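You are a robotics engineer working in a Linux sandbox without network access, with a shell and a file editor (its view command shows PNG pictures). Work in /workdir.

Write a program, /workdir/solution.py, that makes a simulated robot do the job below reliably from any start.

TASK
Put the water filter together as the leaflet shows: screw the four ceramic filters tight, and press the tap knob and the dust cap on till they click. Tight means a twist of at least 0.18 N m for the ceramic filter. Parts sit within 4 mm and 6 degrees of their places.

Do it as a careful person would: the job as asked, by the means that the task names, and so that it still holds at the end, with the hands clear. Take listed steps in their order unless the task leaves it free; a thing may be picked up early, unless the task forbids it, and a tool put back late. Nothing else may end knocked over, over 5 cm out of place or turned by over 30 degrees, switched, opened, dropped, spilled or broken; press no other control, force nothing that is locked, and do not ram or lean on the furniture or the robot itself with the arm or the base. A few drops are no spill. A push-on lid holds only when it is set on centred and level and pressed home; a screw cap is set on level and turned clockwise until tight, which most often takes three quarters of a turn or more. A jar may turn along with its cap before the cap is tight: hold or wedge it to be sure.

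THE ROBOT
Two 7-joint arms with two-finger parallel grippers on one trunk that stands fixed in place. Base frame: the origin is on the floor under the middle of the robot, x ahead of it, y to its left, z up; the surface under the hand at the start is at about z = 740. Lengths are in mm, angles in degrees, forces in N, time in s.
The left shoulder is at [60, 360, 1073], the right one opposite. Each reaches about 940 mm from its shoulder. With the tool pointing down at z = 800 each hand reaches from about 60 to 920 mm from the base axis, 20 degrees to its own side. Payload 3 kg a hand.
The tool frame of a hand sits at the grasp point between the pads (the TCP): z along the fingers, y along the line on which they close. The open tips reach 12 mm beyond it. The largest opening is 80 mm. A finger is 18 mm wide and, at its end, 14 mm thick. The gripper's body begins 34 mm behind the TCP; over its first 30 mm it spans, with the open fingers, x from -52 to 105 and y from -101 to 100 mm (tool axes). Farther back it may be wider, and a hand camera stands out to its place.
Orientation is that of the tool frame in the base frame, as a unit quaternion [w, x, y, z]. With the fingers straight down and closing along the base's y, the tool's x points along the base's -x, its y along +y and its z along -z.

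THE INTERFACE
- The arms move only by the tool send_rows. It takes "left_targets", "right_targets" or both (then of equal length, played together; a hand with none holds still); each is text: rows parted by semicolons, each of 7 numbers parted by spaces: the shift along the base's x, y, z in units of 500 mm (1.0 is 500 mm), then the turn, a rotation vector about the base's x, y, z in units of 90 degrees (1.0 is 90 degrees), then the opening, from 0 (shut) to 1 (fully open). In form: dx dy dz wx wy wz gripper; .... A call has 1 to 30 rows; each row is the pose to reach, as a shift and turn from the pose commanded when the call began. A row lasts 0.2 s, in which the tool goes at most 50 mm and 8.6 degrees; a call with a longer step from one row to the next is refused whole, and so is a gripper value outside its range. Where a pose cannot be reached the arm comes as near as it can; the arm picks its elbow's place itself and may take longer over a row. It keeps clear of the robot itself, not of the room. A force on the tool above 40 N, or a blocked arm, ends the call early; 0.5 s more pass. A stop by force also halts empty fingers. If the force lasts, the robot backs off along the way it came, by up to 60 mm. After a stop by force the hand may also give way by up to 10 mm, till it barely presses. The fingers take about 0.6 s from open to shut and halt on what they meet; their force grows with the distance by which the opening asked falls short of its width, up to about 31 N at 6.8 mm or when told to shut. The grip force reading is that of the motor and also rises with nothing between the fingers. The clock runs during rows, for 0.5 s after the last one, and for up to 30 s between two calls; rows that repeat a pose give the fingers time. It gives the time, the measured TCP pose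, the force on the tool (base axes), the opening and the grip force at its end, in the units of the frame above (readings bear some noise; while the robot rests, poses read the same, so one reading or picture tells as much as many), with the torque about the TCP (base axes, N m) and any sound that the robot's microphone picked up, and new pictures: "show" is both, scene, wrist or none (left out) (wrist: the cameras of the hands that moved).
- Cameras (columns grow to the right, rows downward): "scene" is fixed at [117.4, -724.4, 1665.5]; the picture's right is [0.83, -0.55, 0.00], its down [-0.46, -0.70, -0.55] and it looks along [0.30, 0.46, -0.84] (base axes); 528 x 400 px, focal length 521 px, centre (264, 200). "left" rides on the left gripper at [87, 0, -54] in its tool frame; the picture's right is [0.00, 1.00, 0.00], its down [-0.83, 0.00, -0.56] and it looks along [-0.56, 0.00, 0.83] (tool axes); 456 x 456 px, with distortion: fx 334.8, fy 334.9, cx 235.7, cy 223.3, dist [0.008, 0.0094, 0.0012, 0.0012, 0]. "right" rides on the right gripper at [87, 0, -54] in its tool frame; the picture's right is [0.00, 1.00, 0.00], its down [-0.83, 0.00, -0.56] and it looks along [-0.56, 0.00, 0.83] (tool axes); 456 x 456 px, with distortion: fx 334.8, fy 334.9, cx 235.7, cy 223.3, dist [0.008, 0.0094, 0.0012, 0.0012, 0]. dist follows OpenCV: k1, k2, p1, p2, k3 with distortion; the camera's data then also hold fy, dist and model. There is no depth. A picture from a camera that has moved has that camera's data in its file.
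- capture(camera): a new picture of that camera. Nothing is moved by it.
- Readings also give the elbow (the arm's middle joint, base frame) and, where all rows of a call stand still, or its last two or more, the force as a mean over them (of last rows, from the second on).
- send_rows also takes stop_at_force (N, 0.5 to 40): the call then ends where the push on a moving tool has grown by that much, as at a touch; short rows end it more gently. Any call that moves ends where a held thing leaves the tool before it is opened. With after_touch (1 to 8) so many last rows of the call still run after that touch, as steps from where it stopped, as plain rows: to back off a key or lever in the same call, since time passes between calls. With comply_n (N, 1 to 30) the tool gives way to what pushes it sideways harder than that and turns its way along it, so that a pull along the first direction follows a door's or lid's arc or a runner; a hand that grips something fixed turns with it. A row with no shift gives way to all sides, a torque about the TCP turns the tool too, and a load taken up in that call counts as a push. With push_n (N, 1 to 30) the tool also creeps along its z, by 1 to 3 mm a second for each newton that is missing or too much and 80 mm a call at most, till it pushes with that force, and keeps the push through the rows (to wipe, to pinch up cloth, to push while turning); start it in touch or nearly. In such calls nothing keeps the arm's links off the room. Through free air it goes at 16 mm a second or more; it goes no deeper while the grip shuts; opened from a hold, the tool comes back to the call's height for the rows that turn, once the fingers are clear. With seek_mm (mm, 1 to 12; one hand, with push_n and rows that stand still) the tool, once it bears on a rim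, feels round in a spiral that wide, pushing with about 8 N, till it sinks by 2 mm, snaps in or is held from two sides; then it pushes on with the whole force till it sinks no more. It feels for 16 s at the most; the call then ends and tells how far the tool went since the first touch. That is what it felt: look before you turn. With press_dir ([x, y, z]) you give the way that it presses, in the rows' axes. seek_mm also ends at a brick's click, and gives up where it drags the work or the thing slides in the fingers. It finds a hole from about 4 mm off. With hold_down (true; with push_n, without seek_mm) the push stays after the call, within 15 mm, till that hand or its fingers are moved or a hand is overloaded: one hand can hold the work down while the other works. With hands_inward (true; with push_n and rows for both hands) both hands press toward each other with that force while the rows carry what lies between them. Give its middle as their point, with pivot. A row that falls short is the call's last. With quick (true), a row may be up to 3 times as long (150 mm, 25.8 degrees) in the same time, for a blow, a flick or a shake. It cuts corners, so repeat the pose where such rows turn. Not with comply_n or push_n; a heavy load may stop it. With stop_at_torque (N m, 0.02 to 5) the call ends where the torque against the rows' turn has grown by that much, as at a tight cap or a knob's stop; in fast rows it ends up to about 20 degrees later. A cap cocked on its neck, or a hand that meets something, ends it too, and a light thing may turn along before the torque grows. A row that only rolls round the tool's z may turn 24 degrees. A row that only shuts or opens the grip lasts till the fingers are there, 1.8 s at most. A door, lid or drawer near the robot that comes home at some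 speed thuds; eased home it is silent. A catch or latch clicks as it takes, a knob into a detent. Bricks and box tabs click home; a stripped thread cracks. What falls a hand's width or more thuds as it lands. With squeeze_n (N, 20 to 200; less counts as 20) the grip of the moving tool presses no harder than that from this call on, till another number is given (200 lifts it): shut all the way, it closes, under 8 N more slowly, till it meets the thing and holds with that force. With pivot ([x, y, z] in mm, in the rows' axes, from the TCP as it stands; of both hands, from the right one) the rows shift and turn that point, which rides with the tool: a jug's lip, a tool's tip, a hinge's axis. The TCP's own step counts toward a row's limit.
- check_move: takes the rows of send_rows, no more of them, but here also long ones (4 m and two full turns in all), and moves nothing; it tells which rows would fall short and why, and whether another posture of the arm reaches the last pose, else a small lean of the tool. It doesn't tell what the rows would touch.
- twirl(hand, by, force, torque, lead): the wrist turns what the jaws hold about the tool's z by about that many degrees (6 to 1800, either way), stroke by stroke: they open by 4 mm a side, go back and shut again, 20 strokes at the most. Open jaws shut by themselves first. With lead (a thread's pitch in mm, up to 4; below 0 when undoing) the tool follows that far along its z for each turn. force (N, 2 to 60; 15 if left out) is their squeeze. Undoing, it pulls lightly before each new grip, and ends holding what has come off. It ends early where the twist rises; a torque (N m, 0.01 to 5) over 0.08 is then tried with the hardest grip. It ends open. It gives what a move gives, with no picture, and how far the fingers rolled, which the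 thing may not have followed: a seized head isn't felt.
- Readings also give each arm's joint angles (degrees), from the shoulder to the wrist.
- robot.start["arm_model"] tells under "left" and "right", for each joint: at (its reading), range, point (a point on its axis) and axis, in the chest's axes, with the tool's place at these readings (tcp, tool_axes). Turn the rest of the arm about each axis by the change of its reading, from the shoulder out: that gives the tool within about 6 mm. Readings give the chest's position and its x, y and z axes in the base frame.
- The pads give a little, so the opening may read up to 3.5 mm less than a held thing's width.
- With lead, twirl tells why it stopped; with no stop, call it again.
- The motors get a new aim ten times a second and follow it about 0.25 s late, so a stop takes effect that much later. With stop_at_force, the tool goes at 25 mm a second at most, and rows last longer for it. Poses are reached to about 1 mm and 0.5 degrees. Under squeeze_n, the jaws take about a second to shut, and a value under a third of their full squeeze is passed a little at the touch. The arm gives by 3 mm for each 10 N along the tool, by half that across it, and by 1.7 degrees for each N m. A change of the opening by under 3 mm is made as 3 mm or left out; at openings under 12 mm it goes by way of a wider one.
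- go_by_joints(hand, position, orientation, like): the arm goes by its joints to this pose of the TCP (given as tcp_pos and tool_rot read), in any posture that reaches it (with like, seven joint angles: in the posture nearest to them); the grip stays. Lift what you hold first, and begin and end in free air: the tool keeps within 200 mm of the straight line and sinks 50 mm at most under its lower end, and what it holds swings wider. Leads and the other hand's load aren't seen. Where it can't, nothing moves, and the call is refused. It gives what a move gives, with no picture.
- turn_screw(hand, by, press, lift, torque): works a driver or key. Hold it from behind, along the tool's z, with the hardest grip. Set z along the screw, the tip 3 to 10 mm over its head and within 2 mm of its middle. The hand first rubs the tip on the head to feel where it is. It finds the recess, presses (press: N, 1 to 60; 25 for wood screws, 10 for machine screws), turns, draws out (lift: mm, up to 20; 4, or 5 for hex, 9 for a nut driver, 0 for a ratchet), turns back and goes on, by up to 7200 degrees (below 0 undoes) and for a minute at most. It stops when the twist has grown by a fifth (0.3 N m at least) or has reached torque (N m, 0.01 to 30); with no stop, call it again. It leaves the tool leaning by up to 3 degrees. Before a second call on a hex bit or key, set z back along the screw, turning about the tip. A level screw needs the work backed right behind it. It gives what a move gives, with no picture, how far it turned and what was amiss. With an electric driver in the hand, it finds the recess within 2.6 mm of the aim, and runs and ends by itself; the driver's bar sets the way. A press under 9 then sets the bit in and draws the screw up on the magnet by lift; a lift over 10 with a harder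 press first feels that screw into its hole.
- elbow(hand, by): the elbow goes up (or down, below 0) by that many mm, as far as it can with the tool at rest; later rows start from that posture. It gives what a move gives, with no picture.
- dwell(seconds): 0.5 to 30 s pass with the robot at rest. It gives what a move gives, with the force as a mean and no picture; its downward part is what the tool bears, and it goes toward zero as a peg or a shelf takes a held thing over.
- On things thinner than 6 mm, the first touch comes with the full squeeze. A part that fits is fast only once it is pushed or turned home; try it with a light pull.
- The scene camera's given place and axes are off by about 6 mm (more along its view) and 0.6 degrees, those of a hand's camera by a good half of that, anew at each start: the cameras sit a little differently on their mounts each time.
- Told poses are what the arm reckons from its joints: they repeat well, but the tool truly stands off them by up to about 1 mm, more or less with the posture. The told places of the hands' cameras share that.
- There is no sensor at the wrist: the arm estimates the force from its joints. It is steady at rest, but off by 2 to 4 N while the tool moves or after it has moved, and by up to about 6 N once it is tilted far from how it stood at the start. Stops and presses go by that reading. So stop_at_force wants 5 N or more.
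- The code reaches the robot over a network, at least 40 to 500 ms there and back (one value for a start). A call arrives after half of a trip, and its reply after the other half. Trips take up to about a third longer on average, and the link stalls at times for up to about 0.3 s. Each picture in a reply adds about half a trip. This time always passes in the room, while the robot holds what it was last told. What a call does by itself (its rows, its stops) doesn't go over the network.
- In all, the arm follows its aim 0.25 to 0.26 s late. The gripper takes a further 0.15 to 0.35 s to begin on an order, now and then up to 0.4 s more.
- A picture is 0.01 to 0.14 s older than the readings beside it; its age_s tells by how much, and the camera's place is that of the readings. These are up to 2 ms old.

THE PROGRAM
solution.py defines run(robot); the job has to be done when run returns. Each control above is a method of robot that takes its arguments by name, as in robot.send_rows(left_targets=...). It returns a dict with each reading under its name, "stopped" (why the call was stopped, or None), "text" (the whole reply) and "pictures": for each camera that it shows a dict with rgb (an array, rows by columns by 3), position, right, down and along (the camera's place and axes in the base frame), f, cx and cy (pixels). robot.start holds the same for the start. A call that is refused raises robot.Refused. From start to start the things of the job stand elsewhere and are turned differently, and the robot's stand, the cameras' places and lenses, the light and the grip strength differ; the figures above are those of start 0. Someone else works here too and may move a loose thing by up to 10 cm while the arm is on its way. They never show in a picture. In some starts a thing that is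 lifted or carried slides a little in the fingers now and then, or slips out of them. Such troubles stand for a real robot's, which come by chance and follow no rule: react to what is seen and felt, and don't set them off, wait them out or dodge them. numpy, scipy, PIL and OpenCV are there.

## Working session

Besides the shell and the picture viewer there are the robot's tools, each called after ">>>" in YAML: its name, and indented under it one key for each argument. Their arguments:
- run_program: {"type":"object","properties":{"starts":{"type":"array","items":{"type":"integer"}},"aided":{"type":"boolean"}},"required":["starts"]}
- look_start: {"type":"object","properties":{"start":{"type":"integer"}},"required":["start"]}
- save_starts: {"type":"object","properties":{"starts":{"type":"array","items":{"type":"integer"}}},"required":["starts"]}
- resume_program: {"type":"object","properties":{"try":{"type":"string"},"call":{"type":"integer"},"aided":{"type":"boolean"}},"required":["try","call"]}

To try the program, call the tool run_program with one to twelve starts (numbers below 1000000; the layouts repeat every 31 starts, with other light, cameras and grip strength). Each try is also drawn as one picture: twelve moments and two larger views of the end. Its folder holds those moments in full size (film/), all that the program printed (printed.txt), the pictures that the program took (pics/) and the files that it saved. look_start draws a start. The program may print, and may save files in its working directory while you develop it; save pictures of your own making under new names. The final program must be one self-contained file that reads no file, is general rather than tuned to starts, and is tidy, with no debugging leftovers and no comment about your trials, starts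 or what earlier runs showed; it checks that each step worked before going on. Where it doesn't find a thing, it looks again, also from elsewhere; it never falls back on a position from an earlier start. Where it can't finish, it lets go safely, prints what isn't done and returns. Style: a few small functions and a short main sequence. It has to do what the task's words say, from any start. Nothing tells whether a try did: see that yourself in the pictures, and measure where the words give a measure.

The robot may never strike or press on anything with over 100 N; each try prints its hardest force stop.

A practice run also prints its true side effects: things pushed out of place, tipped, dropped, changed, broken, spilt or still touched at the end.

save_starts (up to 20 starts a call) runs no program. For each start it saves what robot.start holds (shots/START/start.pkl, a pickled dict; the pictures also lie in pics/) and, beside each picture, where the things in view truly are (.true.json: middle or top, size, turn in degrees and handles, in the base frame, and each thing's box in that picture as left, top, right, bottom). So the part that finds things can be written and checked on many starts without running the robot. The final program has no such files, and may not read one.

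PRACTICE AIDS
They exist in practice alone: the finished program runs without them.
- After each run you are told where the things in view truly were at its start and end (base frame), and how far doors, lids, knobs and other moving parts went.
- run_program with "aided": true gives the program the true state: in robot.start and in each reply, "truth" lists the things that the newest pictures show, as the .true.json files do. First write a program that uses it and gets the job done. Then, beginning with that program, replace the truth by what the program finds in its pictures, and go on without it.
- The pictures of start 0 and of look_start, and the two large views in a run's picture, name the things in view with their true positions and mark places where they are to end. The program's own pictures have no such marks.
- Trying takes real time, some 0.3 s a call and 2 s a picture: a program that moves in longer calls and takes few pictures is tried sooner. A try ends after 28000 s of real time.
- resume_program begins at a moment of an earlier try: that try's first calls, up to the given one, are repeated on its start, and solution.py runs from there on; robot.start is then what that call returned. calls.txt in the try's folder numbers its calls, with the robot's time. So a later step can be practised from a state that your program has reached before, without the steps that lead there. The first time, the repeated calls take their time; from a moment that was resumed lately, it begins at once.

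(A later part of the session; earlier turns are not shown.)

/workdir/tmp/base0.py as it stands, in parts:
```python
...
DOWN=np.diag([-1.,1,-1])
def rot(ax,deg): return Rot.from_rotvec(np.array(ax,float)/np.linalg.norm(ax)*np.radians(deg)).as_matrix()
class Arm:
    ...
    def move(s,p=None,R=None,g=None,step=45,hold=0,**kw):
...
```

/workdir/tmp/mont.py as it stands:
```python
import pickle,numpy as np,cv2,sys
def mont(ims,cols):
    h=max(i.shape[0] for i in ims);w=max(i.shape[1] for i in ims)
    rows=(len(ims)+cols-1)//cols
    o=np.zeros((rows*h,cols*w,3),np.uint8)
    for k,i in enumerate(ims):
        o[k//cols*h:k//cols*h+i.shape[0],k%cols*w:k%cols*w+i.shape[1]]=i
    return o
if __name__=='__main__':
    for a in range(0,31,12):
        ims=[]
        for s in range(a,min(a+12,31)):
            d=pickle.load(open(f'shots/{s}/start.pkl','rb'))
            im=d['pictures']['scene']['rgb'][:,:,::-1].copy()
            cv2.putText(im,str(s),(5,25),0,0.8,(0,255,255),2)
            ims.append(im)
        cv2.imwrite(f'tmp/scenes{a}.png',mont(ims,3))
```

View /workdir/tmp/a.png

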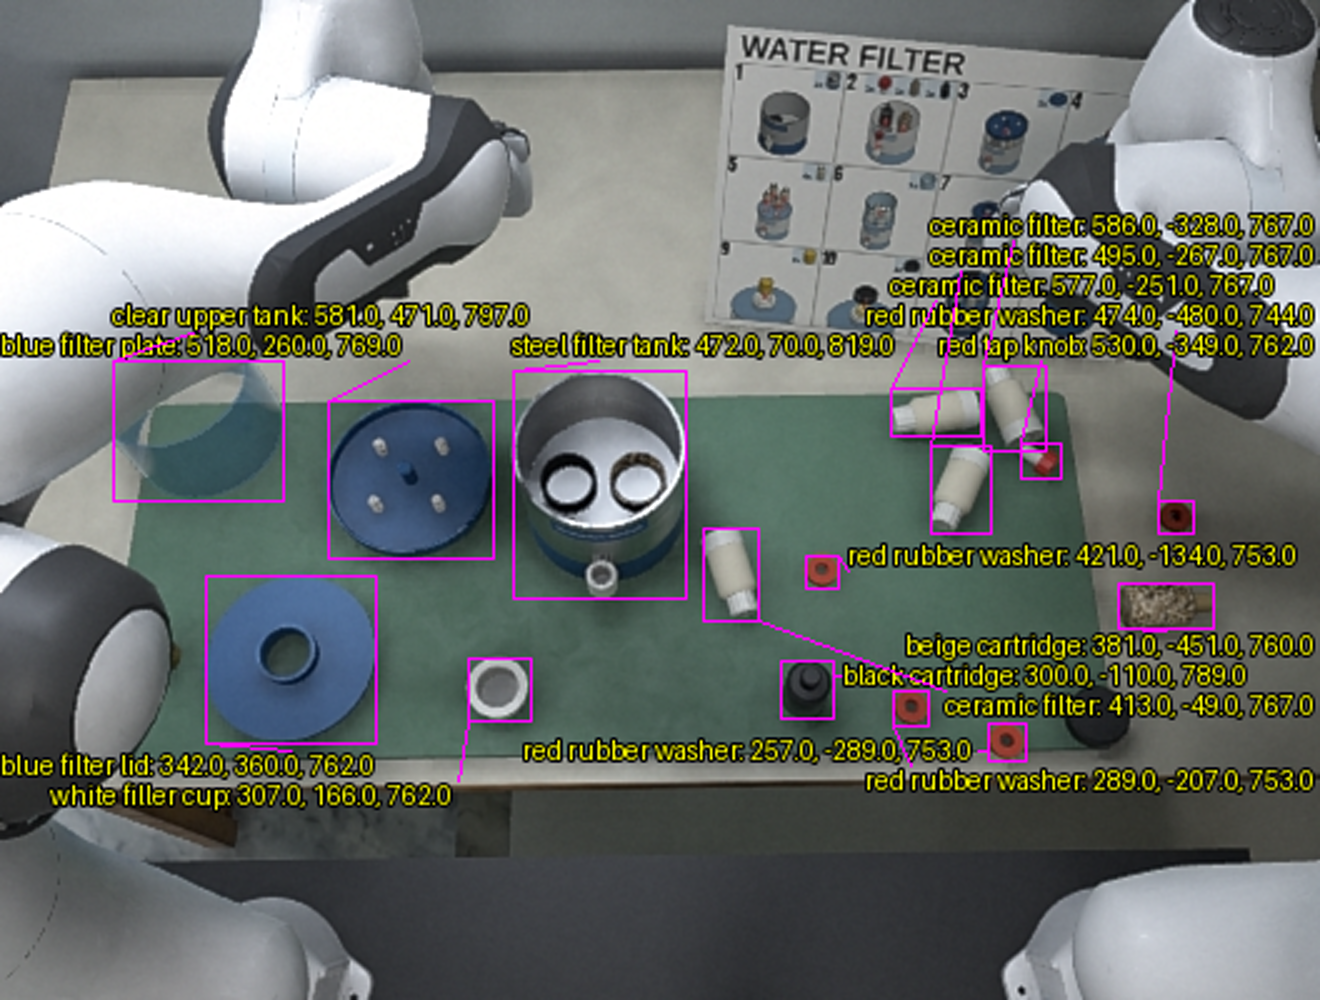

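>>> run_program:
  starts: [0]

```text
start 0: the program ran to its end; ended at 16 s after 9 calls; force stops 0; side effects: none; picture: runs/004_start0/film.png
truly, at the start (base frame, mm): steel filter tank middle [494.0, -3.0, 819.0], turned 177.0 degrees; black cartridge middle [347.0, -359.0, 789.0], turned -133.0 degrees; beige cartridge middle [284.0, -508.0, 780.0], turned -43.0 degrees; blue filter plate middle [608.0, 206.0, 769.0], turned 173.0 degrees; red rubber washer middle [279.0, -107.0, 753.0], turned -49.0 degrees; red rubber washer middle [264.0, -275.0, 753.0], turned 127.0 degrees; red rubber washer middle [577.0, -510.0, 744.0], turned 150.0 degrees; red rubber washer middle [519.0, -411.0, 753.0], turned 33.0 degrees; white filler cup middle [276.0, -1.0, 762.0], turned -149.0 degrees; yellow felt plug middle [313.0, 189.0, 766.0], turned -174.0 degrees; red tap knob middle [395.0, -144.0, 762.0], turned -141.0 degrees; ceramic filter middle [354.0, -72.0, 767.0], turned 125.0 degrees; ceramic filter middle [382.0, -232.0, 767.0], turned 24.0 degrees; ceramic filter middle [527.0, -281.0, 767.0], turned -124.0 degrees; ceramic filter middle [441.0, -507.0, 758.0], turned -131.0 degrees; black dust cap middle [372.0, -489.0, 750.0], turned -4.0 degrees
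truly, at the end (base frame, mm): steel filter tank middle [494.0, -3.0, 819.0], turned 177.0 degrees; black cartridge middle [347.0, -359.0, 789.0], turned -133.0 degrees; beige cartridge middle [284.0, -508.0, 780.0], turned -43.0 degrees; blue filter plate middle [608.0, 206.0, 769.0], turned 173.0 degrees; red rubber washer middle [279.0, -107.0, 753.0], turned -49.0 degrees; red rubber washer middle [264.0, -275.0, 753.0], turned 127.0 degrees; red rubber washer middle [577.0, -510.0, 744.0], turned 150.0 degrees; red rubber washer middle [519.0, -411.0, 753.0], turned 33.0 degrees; white filler cup middle [276.0, -1.0, 762.0], turned -149.0 degrees; yellow felt plug middle [313.0, 189.0, 766.0], turned -174.0 degrees; red tap knob middle [395.0, -144.0, 762.0], turned -141.0 degrees; ceramic filter middle [354.0, -72.0, 767.0], turned 125.0 degrees; ceramic filter middle [382.0, -232.0, 767.0], turned 24.0 degrees; ceramic filter middle [527.0, -281.0, 767.0], turned -124.0 degrees; ceramic filter middle [441.0, -507.0, 758.0], turned -131.0 degrees; black dust cap middle [372.0, -489.0, 750.0], turned -4.0 degrees
ht_elbow: [223.1, -383.8, 1355.0]
right joints allow a turn about the tool's z of: [170.0, -250.0]
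chest position: [-0.1, 0.1, 1073.0]
chest axes: [[1.0, 0.0, 0.0], [0.0, 1.0, 0.0], [0.0, 0.0, 1.0]]
time_s: 12.4
left_tcp_pos: [518.0, 142.5, 1026.1]
left_tool_rot: [0.001, -0.001, 1.0, 0.0]
left_contact_force: [0.4, -0.9, 0.4]
left_torque: [0.02, 0.21, -0.07]
left_opening: 80.0
left_grip_force: 0.0
left_joint angles: [20.4, -4.0, 5.0, 130.3, 0.4, 53.6, 25.2]
left_elbow: [114.2, 332.1, 1393.8]
right_tcp_pos: [660.3, -330.1, 919.2]
right_tool_rot: [0.173, 0.002, 0.985, 0.0]
right_contact_force: [-0.5, -0.6, -0.4]
right_torque: [0.15, -0.29, -0.05]
right_opening: 80.0
right_grip_force: 0.0
right_joint angles: [-2.8, 15.6, 5.1, 130.2, -8.4, 14.4, 9.7]
right_elbow: [224.1, -361.1, 1354.9]
right joints allow a turn about the tool's z of: [160.0, -260.0]
chest position: [-0.1, 0.1, 1073.0]
chest axes: [[1.0, 0.0001, 0.0], [-0.0001, 1.0, 0.0], [0.0, 0.0, 1.0]]
time_s: 14.1
left_tcp_pos: [518.0, 142.7, 1026.1]
left_tool_rot: [0.001, -0.001, 1.0, 0.0]
left_contact_force: [0.2, -1.1, 0.4]
left_torque: [-0.01, 0.11, 0.01]
left_opening: 80.0
left_grip_force: 0.2
left_joint angles: [20.3, -4.0, 5.0, 130.3, 0.4, 53.6, 25.2]
left_elbow: [114.2, 332.1, 1393.8]
right_tcp_pos: [659.9, -260.0, 918.6]
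right_tool_rot: [0.173, 0.001, 0.985, -0.001]
right_contact_force: [-1.9, -0.5, 0.3]
right_torque: [0.1, -0.22, -0.1]
right_opening: 80.0
right_grip_force: 0.0
right_joint angles: [6.2, 16.6, 2.5, 128.4, -13.9, 15.8, 21.4]
right_elbow: [228.1, -338.0, 1352.0]
right joints allow a turn about the tool's z of: [150.0, -260.0]
chest position: [-0.1, 0.1, 1073.0]
chest axes: [[1.0, 0.0001, 0.0], [-0.0001, 1.0, 0.0], [0.0, 0.0, 1.0]]
time_s: 15.7
left_tcp_pos: [518.0, 142.6, 1026.0]
left_tool_rot: [0.001, -0.001, 1.0, 0.0]
left_contact_force: [0.1, -0.9, 0.2]
left_torque: [0.02, 0.17, 0.05]
left_opening: 80.0
left_grip_force: 0.0
left_joint angles: [20.4, -4.0, 5.0, 130.3, 0.4, 53.6, 25.2]
left_elbow: [114.2, 332.1, 1393.8]
right_tcp_pos: [659.5, -189.9, 918.9]
right_tool_rot: [0.173, 0.001, 0.985, -0.001]
right_contact_force: [-1.9, -1.8, 0.2]
right_torque: [0.22, -0.28, 0.02]
right_opening: 80.0
right_grip_force: 0.2
right_joint angles: [14.3, 18.6, 1.0, 124.7, -18.0, 18.3, 31.5]
right_elbow: [232.8, -314.0, 1346.1]
right joints allow a turn about the tool's z of: [140.0, -270.0]
chest position: [-0.1, 0.2, 1073.0]
chest axes: [[1.0, 0.0001, 0.0], [-0.0001, 1.0, 0.0], [0.0, 0.0, 1.0]]
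```

```bash
cd /workdir; ls -R runs/004_start0; head -30 runs/004_start0/printed.txt; cat runs/004_start0/calls.txt | cut -c1-200; python3 -c "
import cv2,numpy as np,glob,sys
sys.path.insert(0,'tmp')
from mont import mont
fs=sorted(glob.glob('runs/004_start0/pics/*right.png'))
ims=[cv2.imread(f)[::-1,::-1] for f in fs]
cv2.imwrite('tmp/a.png',mont(ims,4))
"
```

```text
runs/004_start0:
calls.txt
film
film.png
pics
printed.txt
solution.py

runs/004_start0/film:
00_0s.png
01_0s.png
02_5s.png
03_5s.png
04_5s.png
05_10s.png
06_10s.png
07_16s.png
08_16s.png
09_16s.png
10_16s.png
11_16s.png

runs/004_start0/pics:
000_left.json
000_left.png
000_right.json
000_right.png
000_scene.json
000_scene.png
001_right.json
001_right.png
002_right.json
002_right.png
003_right.json
003_right.png
005_right.json
005_right.png
006_right.json
006_right.png
007_right.json
007_right.png
009_right.json
009_right.png
010_right.json
010_right.png
011_right.json
011_right.png
time_s: 1.5
left_tcp_pos: [517.9, 142.6, 1026.5]
left_tool_rot: [0.001, -0.001, 1.0, 0.0]
left_contact_force: [0.0, -0.1, -0.2]
left_torque: [0.01, 0.02, -0.06]
left_opening: 80.0
left_grip_force: 0.1
left_joint angles: [20.4, -4.0, 5.0, 130.3, 0.4, 53.6, 25.2]
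left_elbow: [114.2, 332.1, 1393.8]
right_tcp_pos: [569.8, -300.2, 1058.9]
right_tool_rot: [0.173, 0.001, 0.985, -0.001]
right_contact_force: [0.5, 0.4, 1.1]
right_torque: [-0.03, -0.06, -0.34]
right_opening: 80.0
right_grip_force: 0.1
right_joint angles: [0.5, -13.1, 6.5, 141.7, -2.0, 31.6, 8.8]
right_elbow: [68.2, -351.0, 1398.9]
right joints allow a turn about the tool's z of: [150.0, -230.0]
chest position: [-0.1, 0.1, 1073.0]
chest axes: [[1.0, 0.0, 0.0], [0.0, 1.0, 0.0], [0.0, 0.0, 1.0]]
dict_keys(['stopped', 'text', 'time_s', 'left_tcp_pos', 'left_tool_rot', 'left_contact_force', 'left_torque', 'left_opening', 'left_grip_force', 'left_joint angles', 'left_elbow', 'right_tcp_pos', 'right_tool_rot', 'right_contact_force', 'right_torque', 'right_opening', 'right_grip_force', 'right_joint angles', 'right_elbow', "right joints allow a turn about the tool's z of", 'chest position', 'chest axes', 'pictures'])
time_s: 3.7
left_tcp_pos: [517.9, 142.7, 1026.3]
left_tool_rot: [0.001, -0.001, 1.0, 0.0]
left_contact_force: [0.1, -1.0, 0.2]
left_torque: [0.04, 0.09, 0.17]
left_opening: 80.0
left_grip_force: 0.1
left_joint angles: [20.4, -4.0, 5.0, 130.3, 0.4, 53.6, 25.2]
left_elbow: [114.2, 332.1, 1393.8]
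1 1.5 s send_rows
2 3.7 s send_rows
3 5.4 s send_rows
4 7.1 s send_rows
5 8.8 s send_rows
6 10.5 s send_rows
7 12.4 s send_rows
8 14.1 s send_rows
9 15.7 s send_rows
```

View /workdir/tmp/a.png

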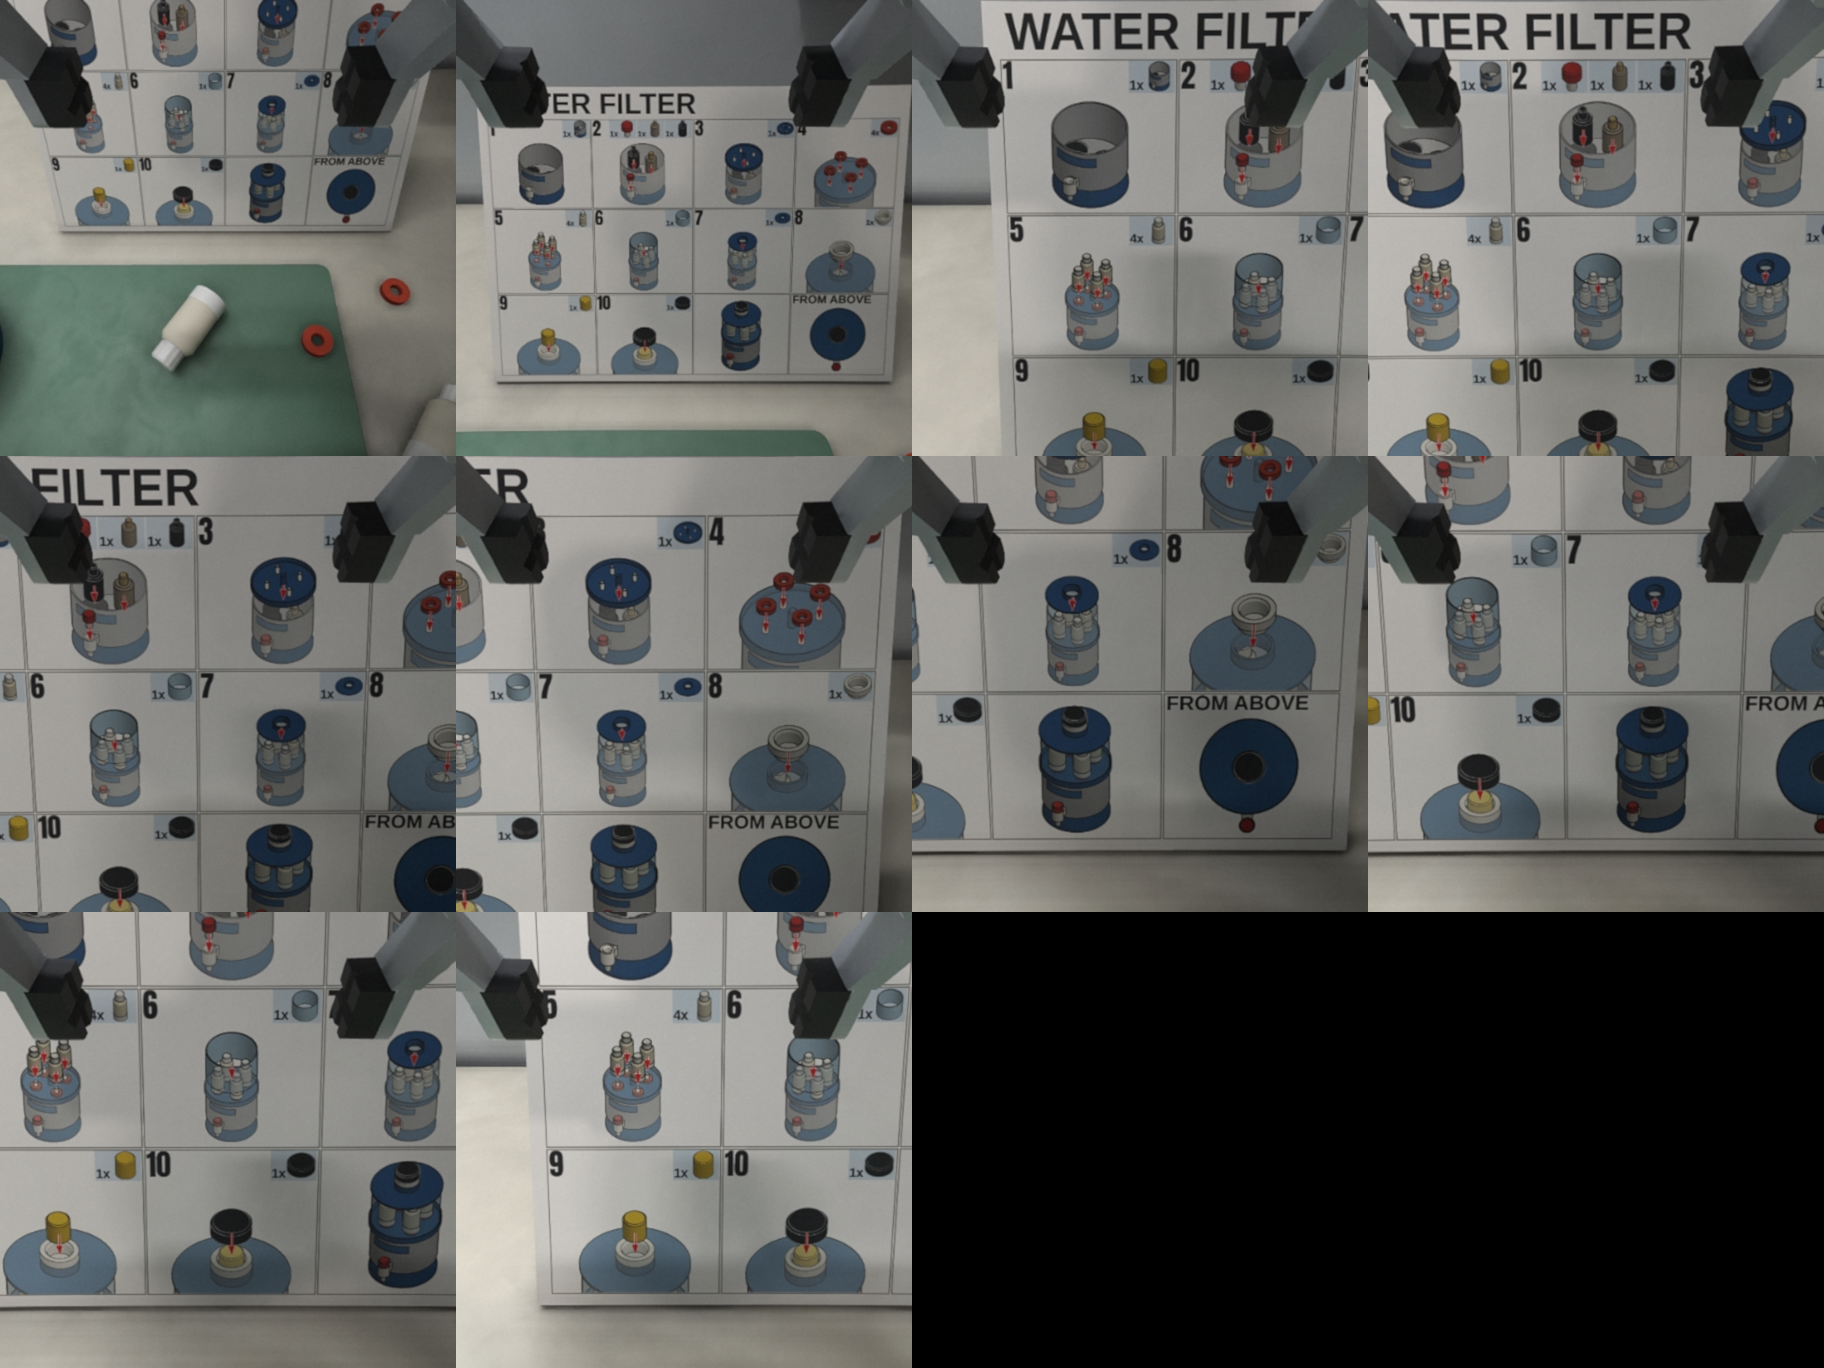

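```bash
cd /workdir; python3 -c "
import cv2,numpy as np,glob,sys
sys.path.insert(0,'tmp')
from mont import mont
L=lambda n:cv2.imread(f'runs/004_start0/pics/{n:03d}_right.png')[::-1,::-1]
def z(im,x,y,w=150):
    c=im[max(0,y-w//2):y+w//2,max(0,x-w//2):x+w//2].astype(float)
    c=np.clip(c/np.percentile(c,98)*240,0,255).astype(np.uint8)
    return cv2.resize(c,None,fx=3.4,fy=3.4,interpolation=cv2.INTER_CUBIC)
fs=sorted(glob.glob('runs/004_start0/pics/*right.png'));print(fs)
I=[cv2.imread(f)[::-1,::-1] for f in fs]
ims=[z(I[3],228,140),z(I[5],163,150),z(I[5],335,150),z(I[9],178,170),z(I[6],163,310),z(I[6],335,310),z(I[6],340,170),z(I[8],230,320),z(I[2],178,150)]
cv2.imwrite('tmp/a.png',mont(ims,3))
"
```

```text
['runs/004_start0/pics/000_right.png', 'runs/004_start0/pics/001_right.png', 'runs/004_start0/pics/002_right.png', 'runs/004_start0/pics/003_right.png', 'runs/004_start0/pics/005_right.png', 'runs/004_start0/pics/006_right.png', 'runs/004_start0/pics/007_right.png', 'runs/004_start0/pics/009_right.png', 'runs/004_start0/pics/010_right.png', 'runs/004_start0/pics/011_right.png']
```

View /workdir/tmp/a.png

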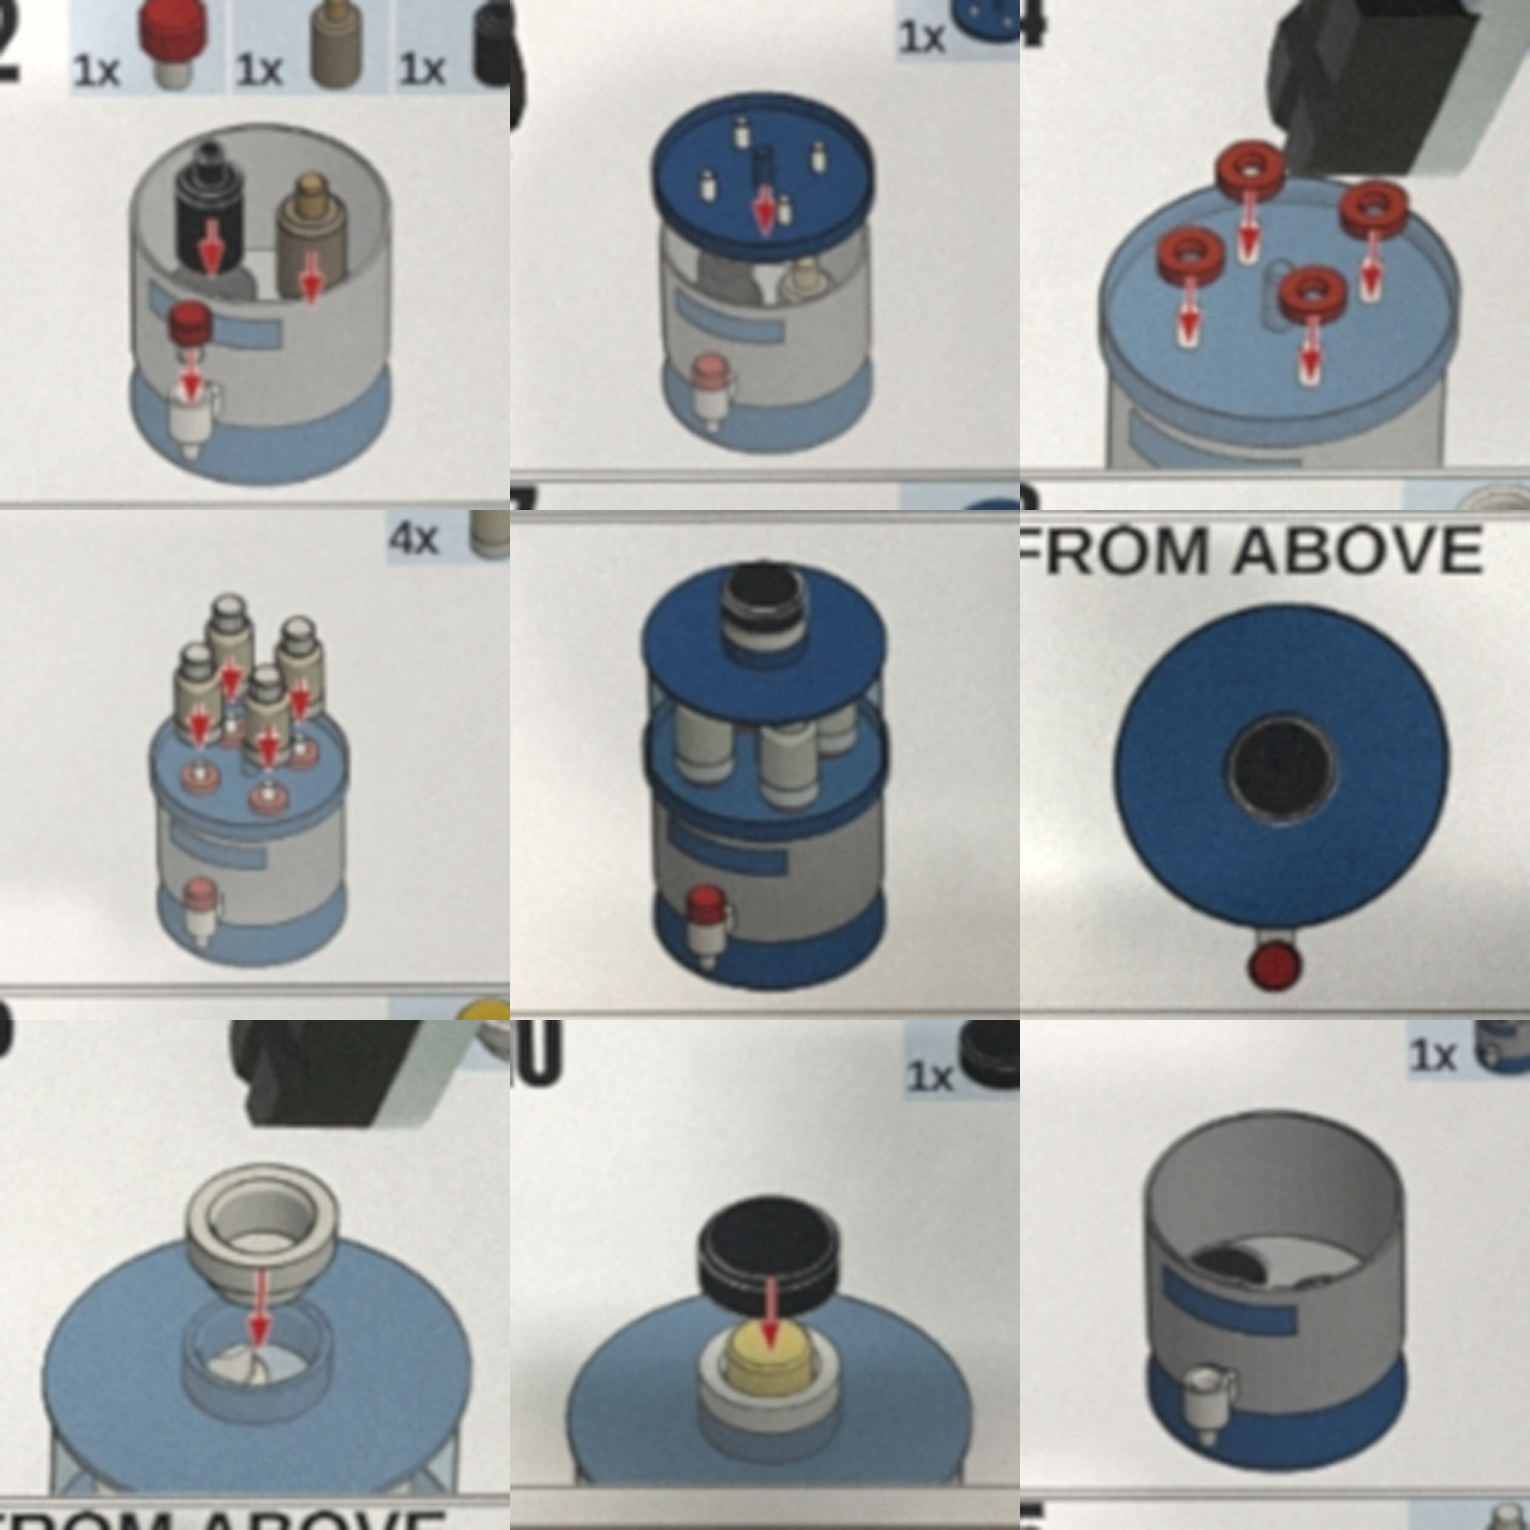

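```bash
cd /workdir; python3 - <<'E'
import json
for s in (13,0,17):
    seen={}
    for c in ['scene','left','right']:
        for t in json.load(open(f'shots/{s}/pics/000_{c}.true.json'))['things']:
            seen[(t['name'],tuple(t['centre']))]=t
    print(s)
    for t in seen.values(): print('  ',t['name'],t['centre'],t['yaw'],t['tilt'],t['foot_top_z'])
E
```

```text
13
   steel filter tank [522.0, 120.0, 819.0] -90.0 0 [749.0, 889.0]
   black cartridge [336.0, 62.0, 789.0] -89.0 0 [749.0, 829.0]
   beige cartridge [316.0, 4.0, 789.0] 4.0 0 [749.0, 829.0]
   blue filter plate [645.0, 386.0, 769.0] 100.0 0 [749.0, 790.0]
   red rubber washer [626.0, -206.0, 753.0] 139.0 0 [749.0, 757.0]
   red rubber washer [315.0, -153.0, 753.0] -118.0 0 [749.0, 757.0]
   red rubber washer [568.0, -21.0, 753.0] 156.0 0 [749.0, 757.0]
   red rubber washer [354.0, -396.0, 744.0] -129.0 0 [740.0, 748.0]
   clear upper tank [576.0, 603.0, 796.0] -75.0 6 [738.0, 854.0]
   blue filter lid [383.0, 427.0, 762.0] 92.0 0 [749.0, 776.0]
   white filler cup [383.0, 204.0, 762.0] -163.0 0 [749.0, 776.0]
   yellow felt plug [329.0, 572.0, 766.0] -18.0 0 [749.0, 784.0]
   red tap knob [387.0, 71.0, 762.0] -77.0 90 [749.0, 775.0]
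   ceramic filter [426.0, -54.0, 767.0] -159.0 90 [749.0, 786.0]
   ceramic filter [525.0, -125.0, 767.0] -107.0 90 [749.0, 786.0]
   ceramic filter [477.0, -304.0, 767.0] 108.0 90 [749.0, 786.0]
0
   steel filter tank [494.0, -3.0, 819.0] 177.0 0 [749.0, 889.0]
   black cartridge [347.0, -359.0, 789.0] -133.0 0 [749.0, 829.0]
   beige cartridge [284.0, -508.0, 780.0] -43.0 0 [740.0, 820.0]
   blue filter plate [608.0, 206.0, 769.0] 173.0 0 [749.0, 790.0]
   red rubber washer [279.0, -107.0, 753.0] -49.0 0 [749.0, 757.0]
   red rubber washer [264.0, -275.0, 753.0] 127.0 0 [749.0, 757.0]
   red rubber washer [577.0, -510.0, 744.0] 150.0 0 [740.0, 748.0]
   red rubber washer [519.0, -411.0, 753.0] 33.0 0 [749.0, 757.0]
   white filler cup [276.0, -1.0, 762.0] -149.0 0 [749.0, 776.0]
   yellow felt plug [313.0, 189.0, 766.0] -174.0 0 [749.0, 784.0]
   red tap knob [395.0, -144.0, 762.0] -141.0 90 [749.0, 775.0]
   ceramic filter [354.0, -72.0, 767.0] 125.0 90 [749.0, 786.0]
   ceramic filter [382.0, -232.0, 767.0] 24.0 90 [749.0, 786.0]
   ceramic filter [527.0, -281.0, 767.0] -124.0 90 [749.0, 786.0]
   ceramic filter [441.0, -507.0, 758.0] -131.0 90 [732.0, 784.0]
   black dust cap [372.0, -489.0, 750.0] -4.0 0 [740.0, 760.0]
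17
   steel filter tank [572.0, 20.0, 819.0] -90.0 0 [749.0, 889.0]
   black cartridge [389.0, -154.0, 789.0] -165.0 0 [749.0, 829.0]
   beige cartridge [483.0, -239.0, 789.0] 99.0 0 [749.0, 829.0]
   blue filter plate [661.0, 210.0, 769.0] 9.0 0 [749.0, 790.0]
   red rubber washer [523.0, -100.0, 753.0] -66.0 0 [749.0, 757.0]
   red rubber washer [343.0, -253.0, 750.0] -32.0 25 [738.0, 762.0]
   red rubber washer [593.0, -162.0, 753.0] 129.0 0 [749.0, 757.0]
   red rubber washer [451.0, -506.0, 744.0] 77.0 0 [740.0, 748.0]
   clear upper tank [618.0, 504.0, 796.0] 172.0 6 [739.0, 853.0]
   blue filter lid [419.0, 389.0, 762.0] -11.0 0 [749.0, 776.0]
   white filler cup [411.0, 90.0, 762.0] 146.0 0 [749.0, 776.0]
   yellow felt plug [364.0, 167.0, 766.0] -93.0 0 [749.0, 784.0]
   red tap knob [557.0, -469.0, 753.0] 126.0 90 [740.0, 766.0]
   ceramic filter [369.0, -58.0, 767.0] -145.0 90 [749.0, 786.0]
   ceramic filter [653.0, -91.0, 767.0] -85.0 90 [749.0, 786.0]
   ceramic filter [387.0, -315.0, 767.0] 72.0 90 [749.0, 786.0]
```

View /workdir/tmp/scenes24.png

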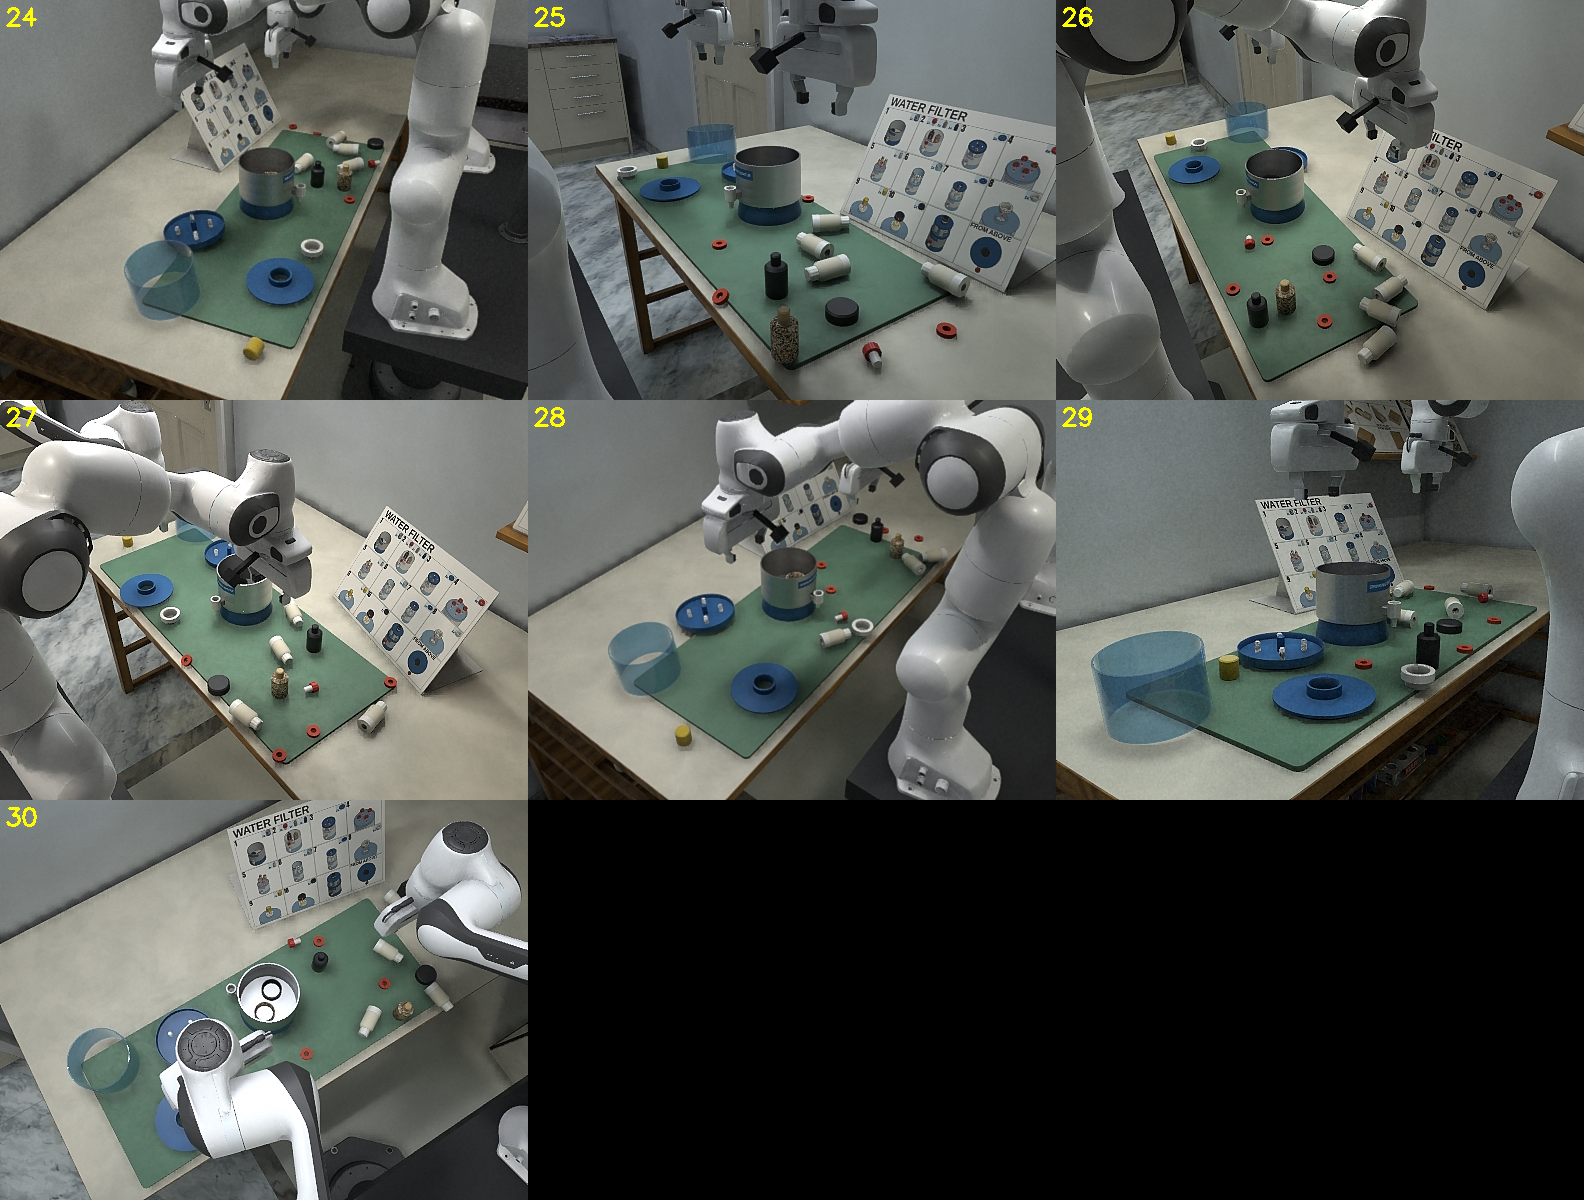

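```bash
cd /workdir; cat > tmp/kin0.py <<'E'
class Kin:
    def __init__(s,start,side):
        m=start['arm_model'][side]
        s.q0=np.radians(m['at']);s.lim=np.radians(m['range'])
        C=np.array(start['chest axes']).T;c=np.array(start['chest position'])
        s.pt=np.array(m['point'])@C.T+c; ax=np.array(m['axis'])@C.T; s.ax=ax/np.linalg.norm(ax,axis=1)[:,None]
        s.p0=C@m['tcp']+c; s.R0=C@np.array(m['tool_axes']).T
        s.K=[np.array([[0,-a[2],a[1]],[a[2],0,-a[0]],[-a[1],a[0],0]]) for a in s.ax]; s.K2=[k@k for k in s.K]
    def fk(s,q):
        R=np.eye(3);t=np.zeros(3);P=[];A=[]
        for i in range(7):
            P.append(R@s.pt[i]+t);A.append(R@s.ax[i])
            d=q[i]-s.q0[i];Ri=np.eye(3)+np.sin(d)*s.K[i]+(1-np.cos(d))*s.K2[i]
            t=t+R@(s.pt[i]-Ri@s.pt[i]);R=R@Ri
        return R@s.p0+t,R@s.R0,np.array(P),np.array(A)
    def ik(s,p,R,q,it=60):
        q=q.copy()
        for k in range(it):
            pp,RR,P,A=s.fk(q)
            e=np.r_[(p-pp)/300,Rot.from_matrix(R@RR.T).as_rotvec()]
            if np.linalg.norm(e)<2e-3: return q
            J=np.vstack([np.cross(A,pp-P).T/300,A.T])
            d=J.T@np.linalg.solve(J@J.T+1e-3*np.eye(6),e)
            d*=min(1,0.4/np.abs(d).max())
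            q=np.clip(q+d,s.lim[:,0]+.05,s.lim[:,1]-.05)
        return None
def viewpose(t,d,e,az):
    R=rot([0,0,1],az)@rot([0,1,0],-(56-e))@DOWN
    c=np.array(t,float)-d*(R@np.array([-.56,0,.828]))
    return c-R@np.array([87,0,-54.]),R
def goto(a,p,R,up=1000,**kw):
    a.move([a.p[0],a.p[1],max(up,a.p[2])]); a.move([p[0],p[1],max(up,p[2])],R); return a.move(p,R,hold=1,**kw)
E
cat tmp/base0.py tmp/kin0.py > solution.py; cat >> solution.py <<'E'
def run(robot):
    L=Arm(robot,'left');Rr=Arm(robot,'right')
    def see(a,name,t,views):
        for d,e,az in views:
            p,R=viewpose(t,d,e,az)
            o=goto(a,p,R,show='wrist')
            print(name,d,e,az,o[a.side+'_tcp_pos'],p.round(),o[a.side+'_joint angles'],o['stopped'])
    tank=[t for t in robot.start['truth'] if 'steel' in t['name']][0]['centre']
    if tank[1]>100:
        Rr.move([450,-400,1050])
        see(L,'plate',[645,386,769],[(230,90,0),(200,56,0),(190,20,0)])
        see(L,'clear',[576,603,796],[(260,90,0),(240,56,30),(230,20,45)])
        see(L,'lid',[383,427,762],[(230,90,0),(200,56,0),(190,25,170)])
        see(L,'plug',[329,572,766],[(160,90,0),(150,56,30),(140,20,90)])
        see(L,'cup',[383,204,762],[(180,90,0),(170,56,180)])
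        see(L,'tank',[540,120,850],[(230,90,0),(230,60,0),(260,35,-30)])
    else:
        L.move([450,400,1050])
        see(Rr,'knob',[557,-469,753],[(140,90,0),(140,56,36),(140,25,-30)])
        see(Rr,'washer',[451,-506,744],[(140,90,0),(140,56,0),(140,20,-30)])
        see(Rr,'filter',[387,-315,767],[(170,90,0),(170,56,-18),(160,25,72)])
        see(Rr,'beige',[483,-239,789],[(170,90,0),(170,56,0),(170,15,45)])
        see(Rr,'tap',[491,20,820],[(200,85,0),(200,50,0),(200,30,70)])
        see(Rr,'tank',[589,20,850],[(230,90,0),(230,60,0),(260,35,30)])
        goto(Rr,[500,-150,1000],DOWN)
        for az,e,d in ((-90,20,330),(-45,20,330),(-90,40,330)):
            p,R=viewpose([500,-150,1060],d,e,az);o=goto(L,p,R,show='wrist');print(o['left_tcp_pos'],p)
        Rr.move(R=rot([0,0,1],90)@DOWN)
        p,R=viewpose([500,-150,1060],400,10,-90);o=goto(L,p,R,show='wrist');print(o['left_tcp_pos'],p)
E
```

```text
(no output)
```

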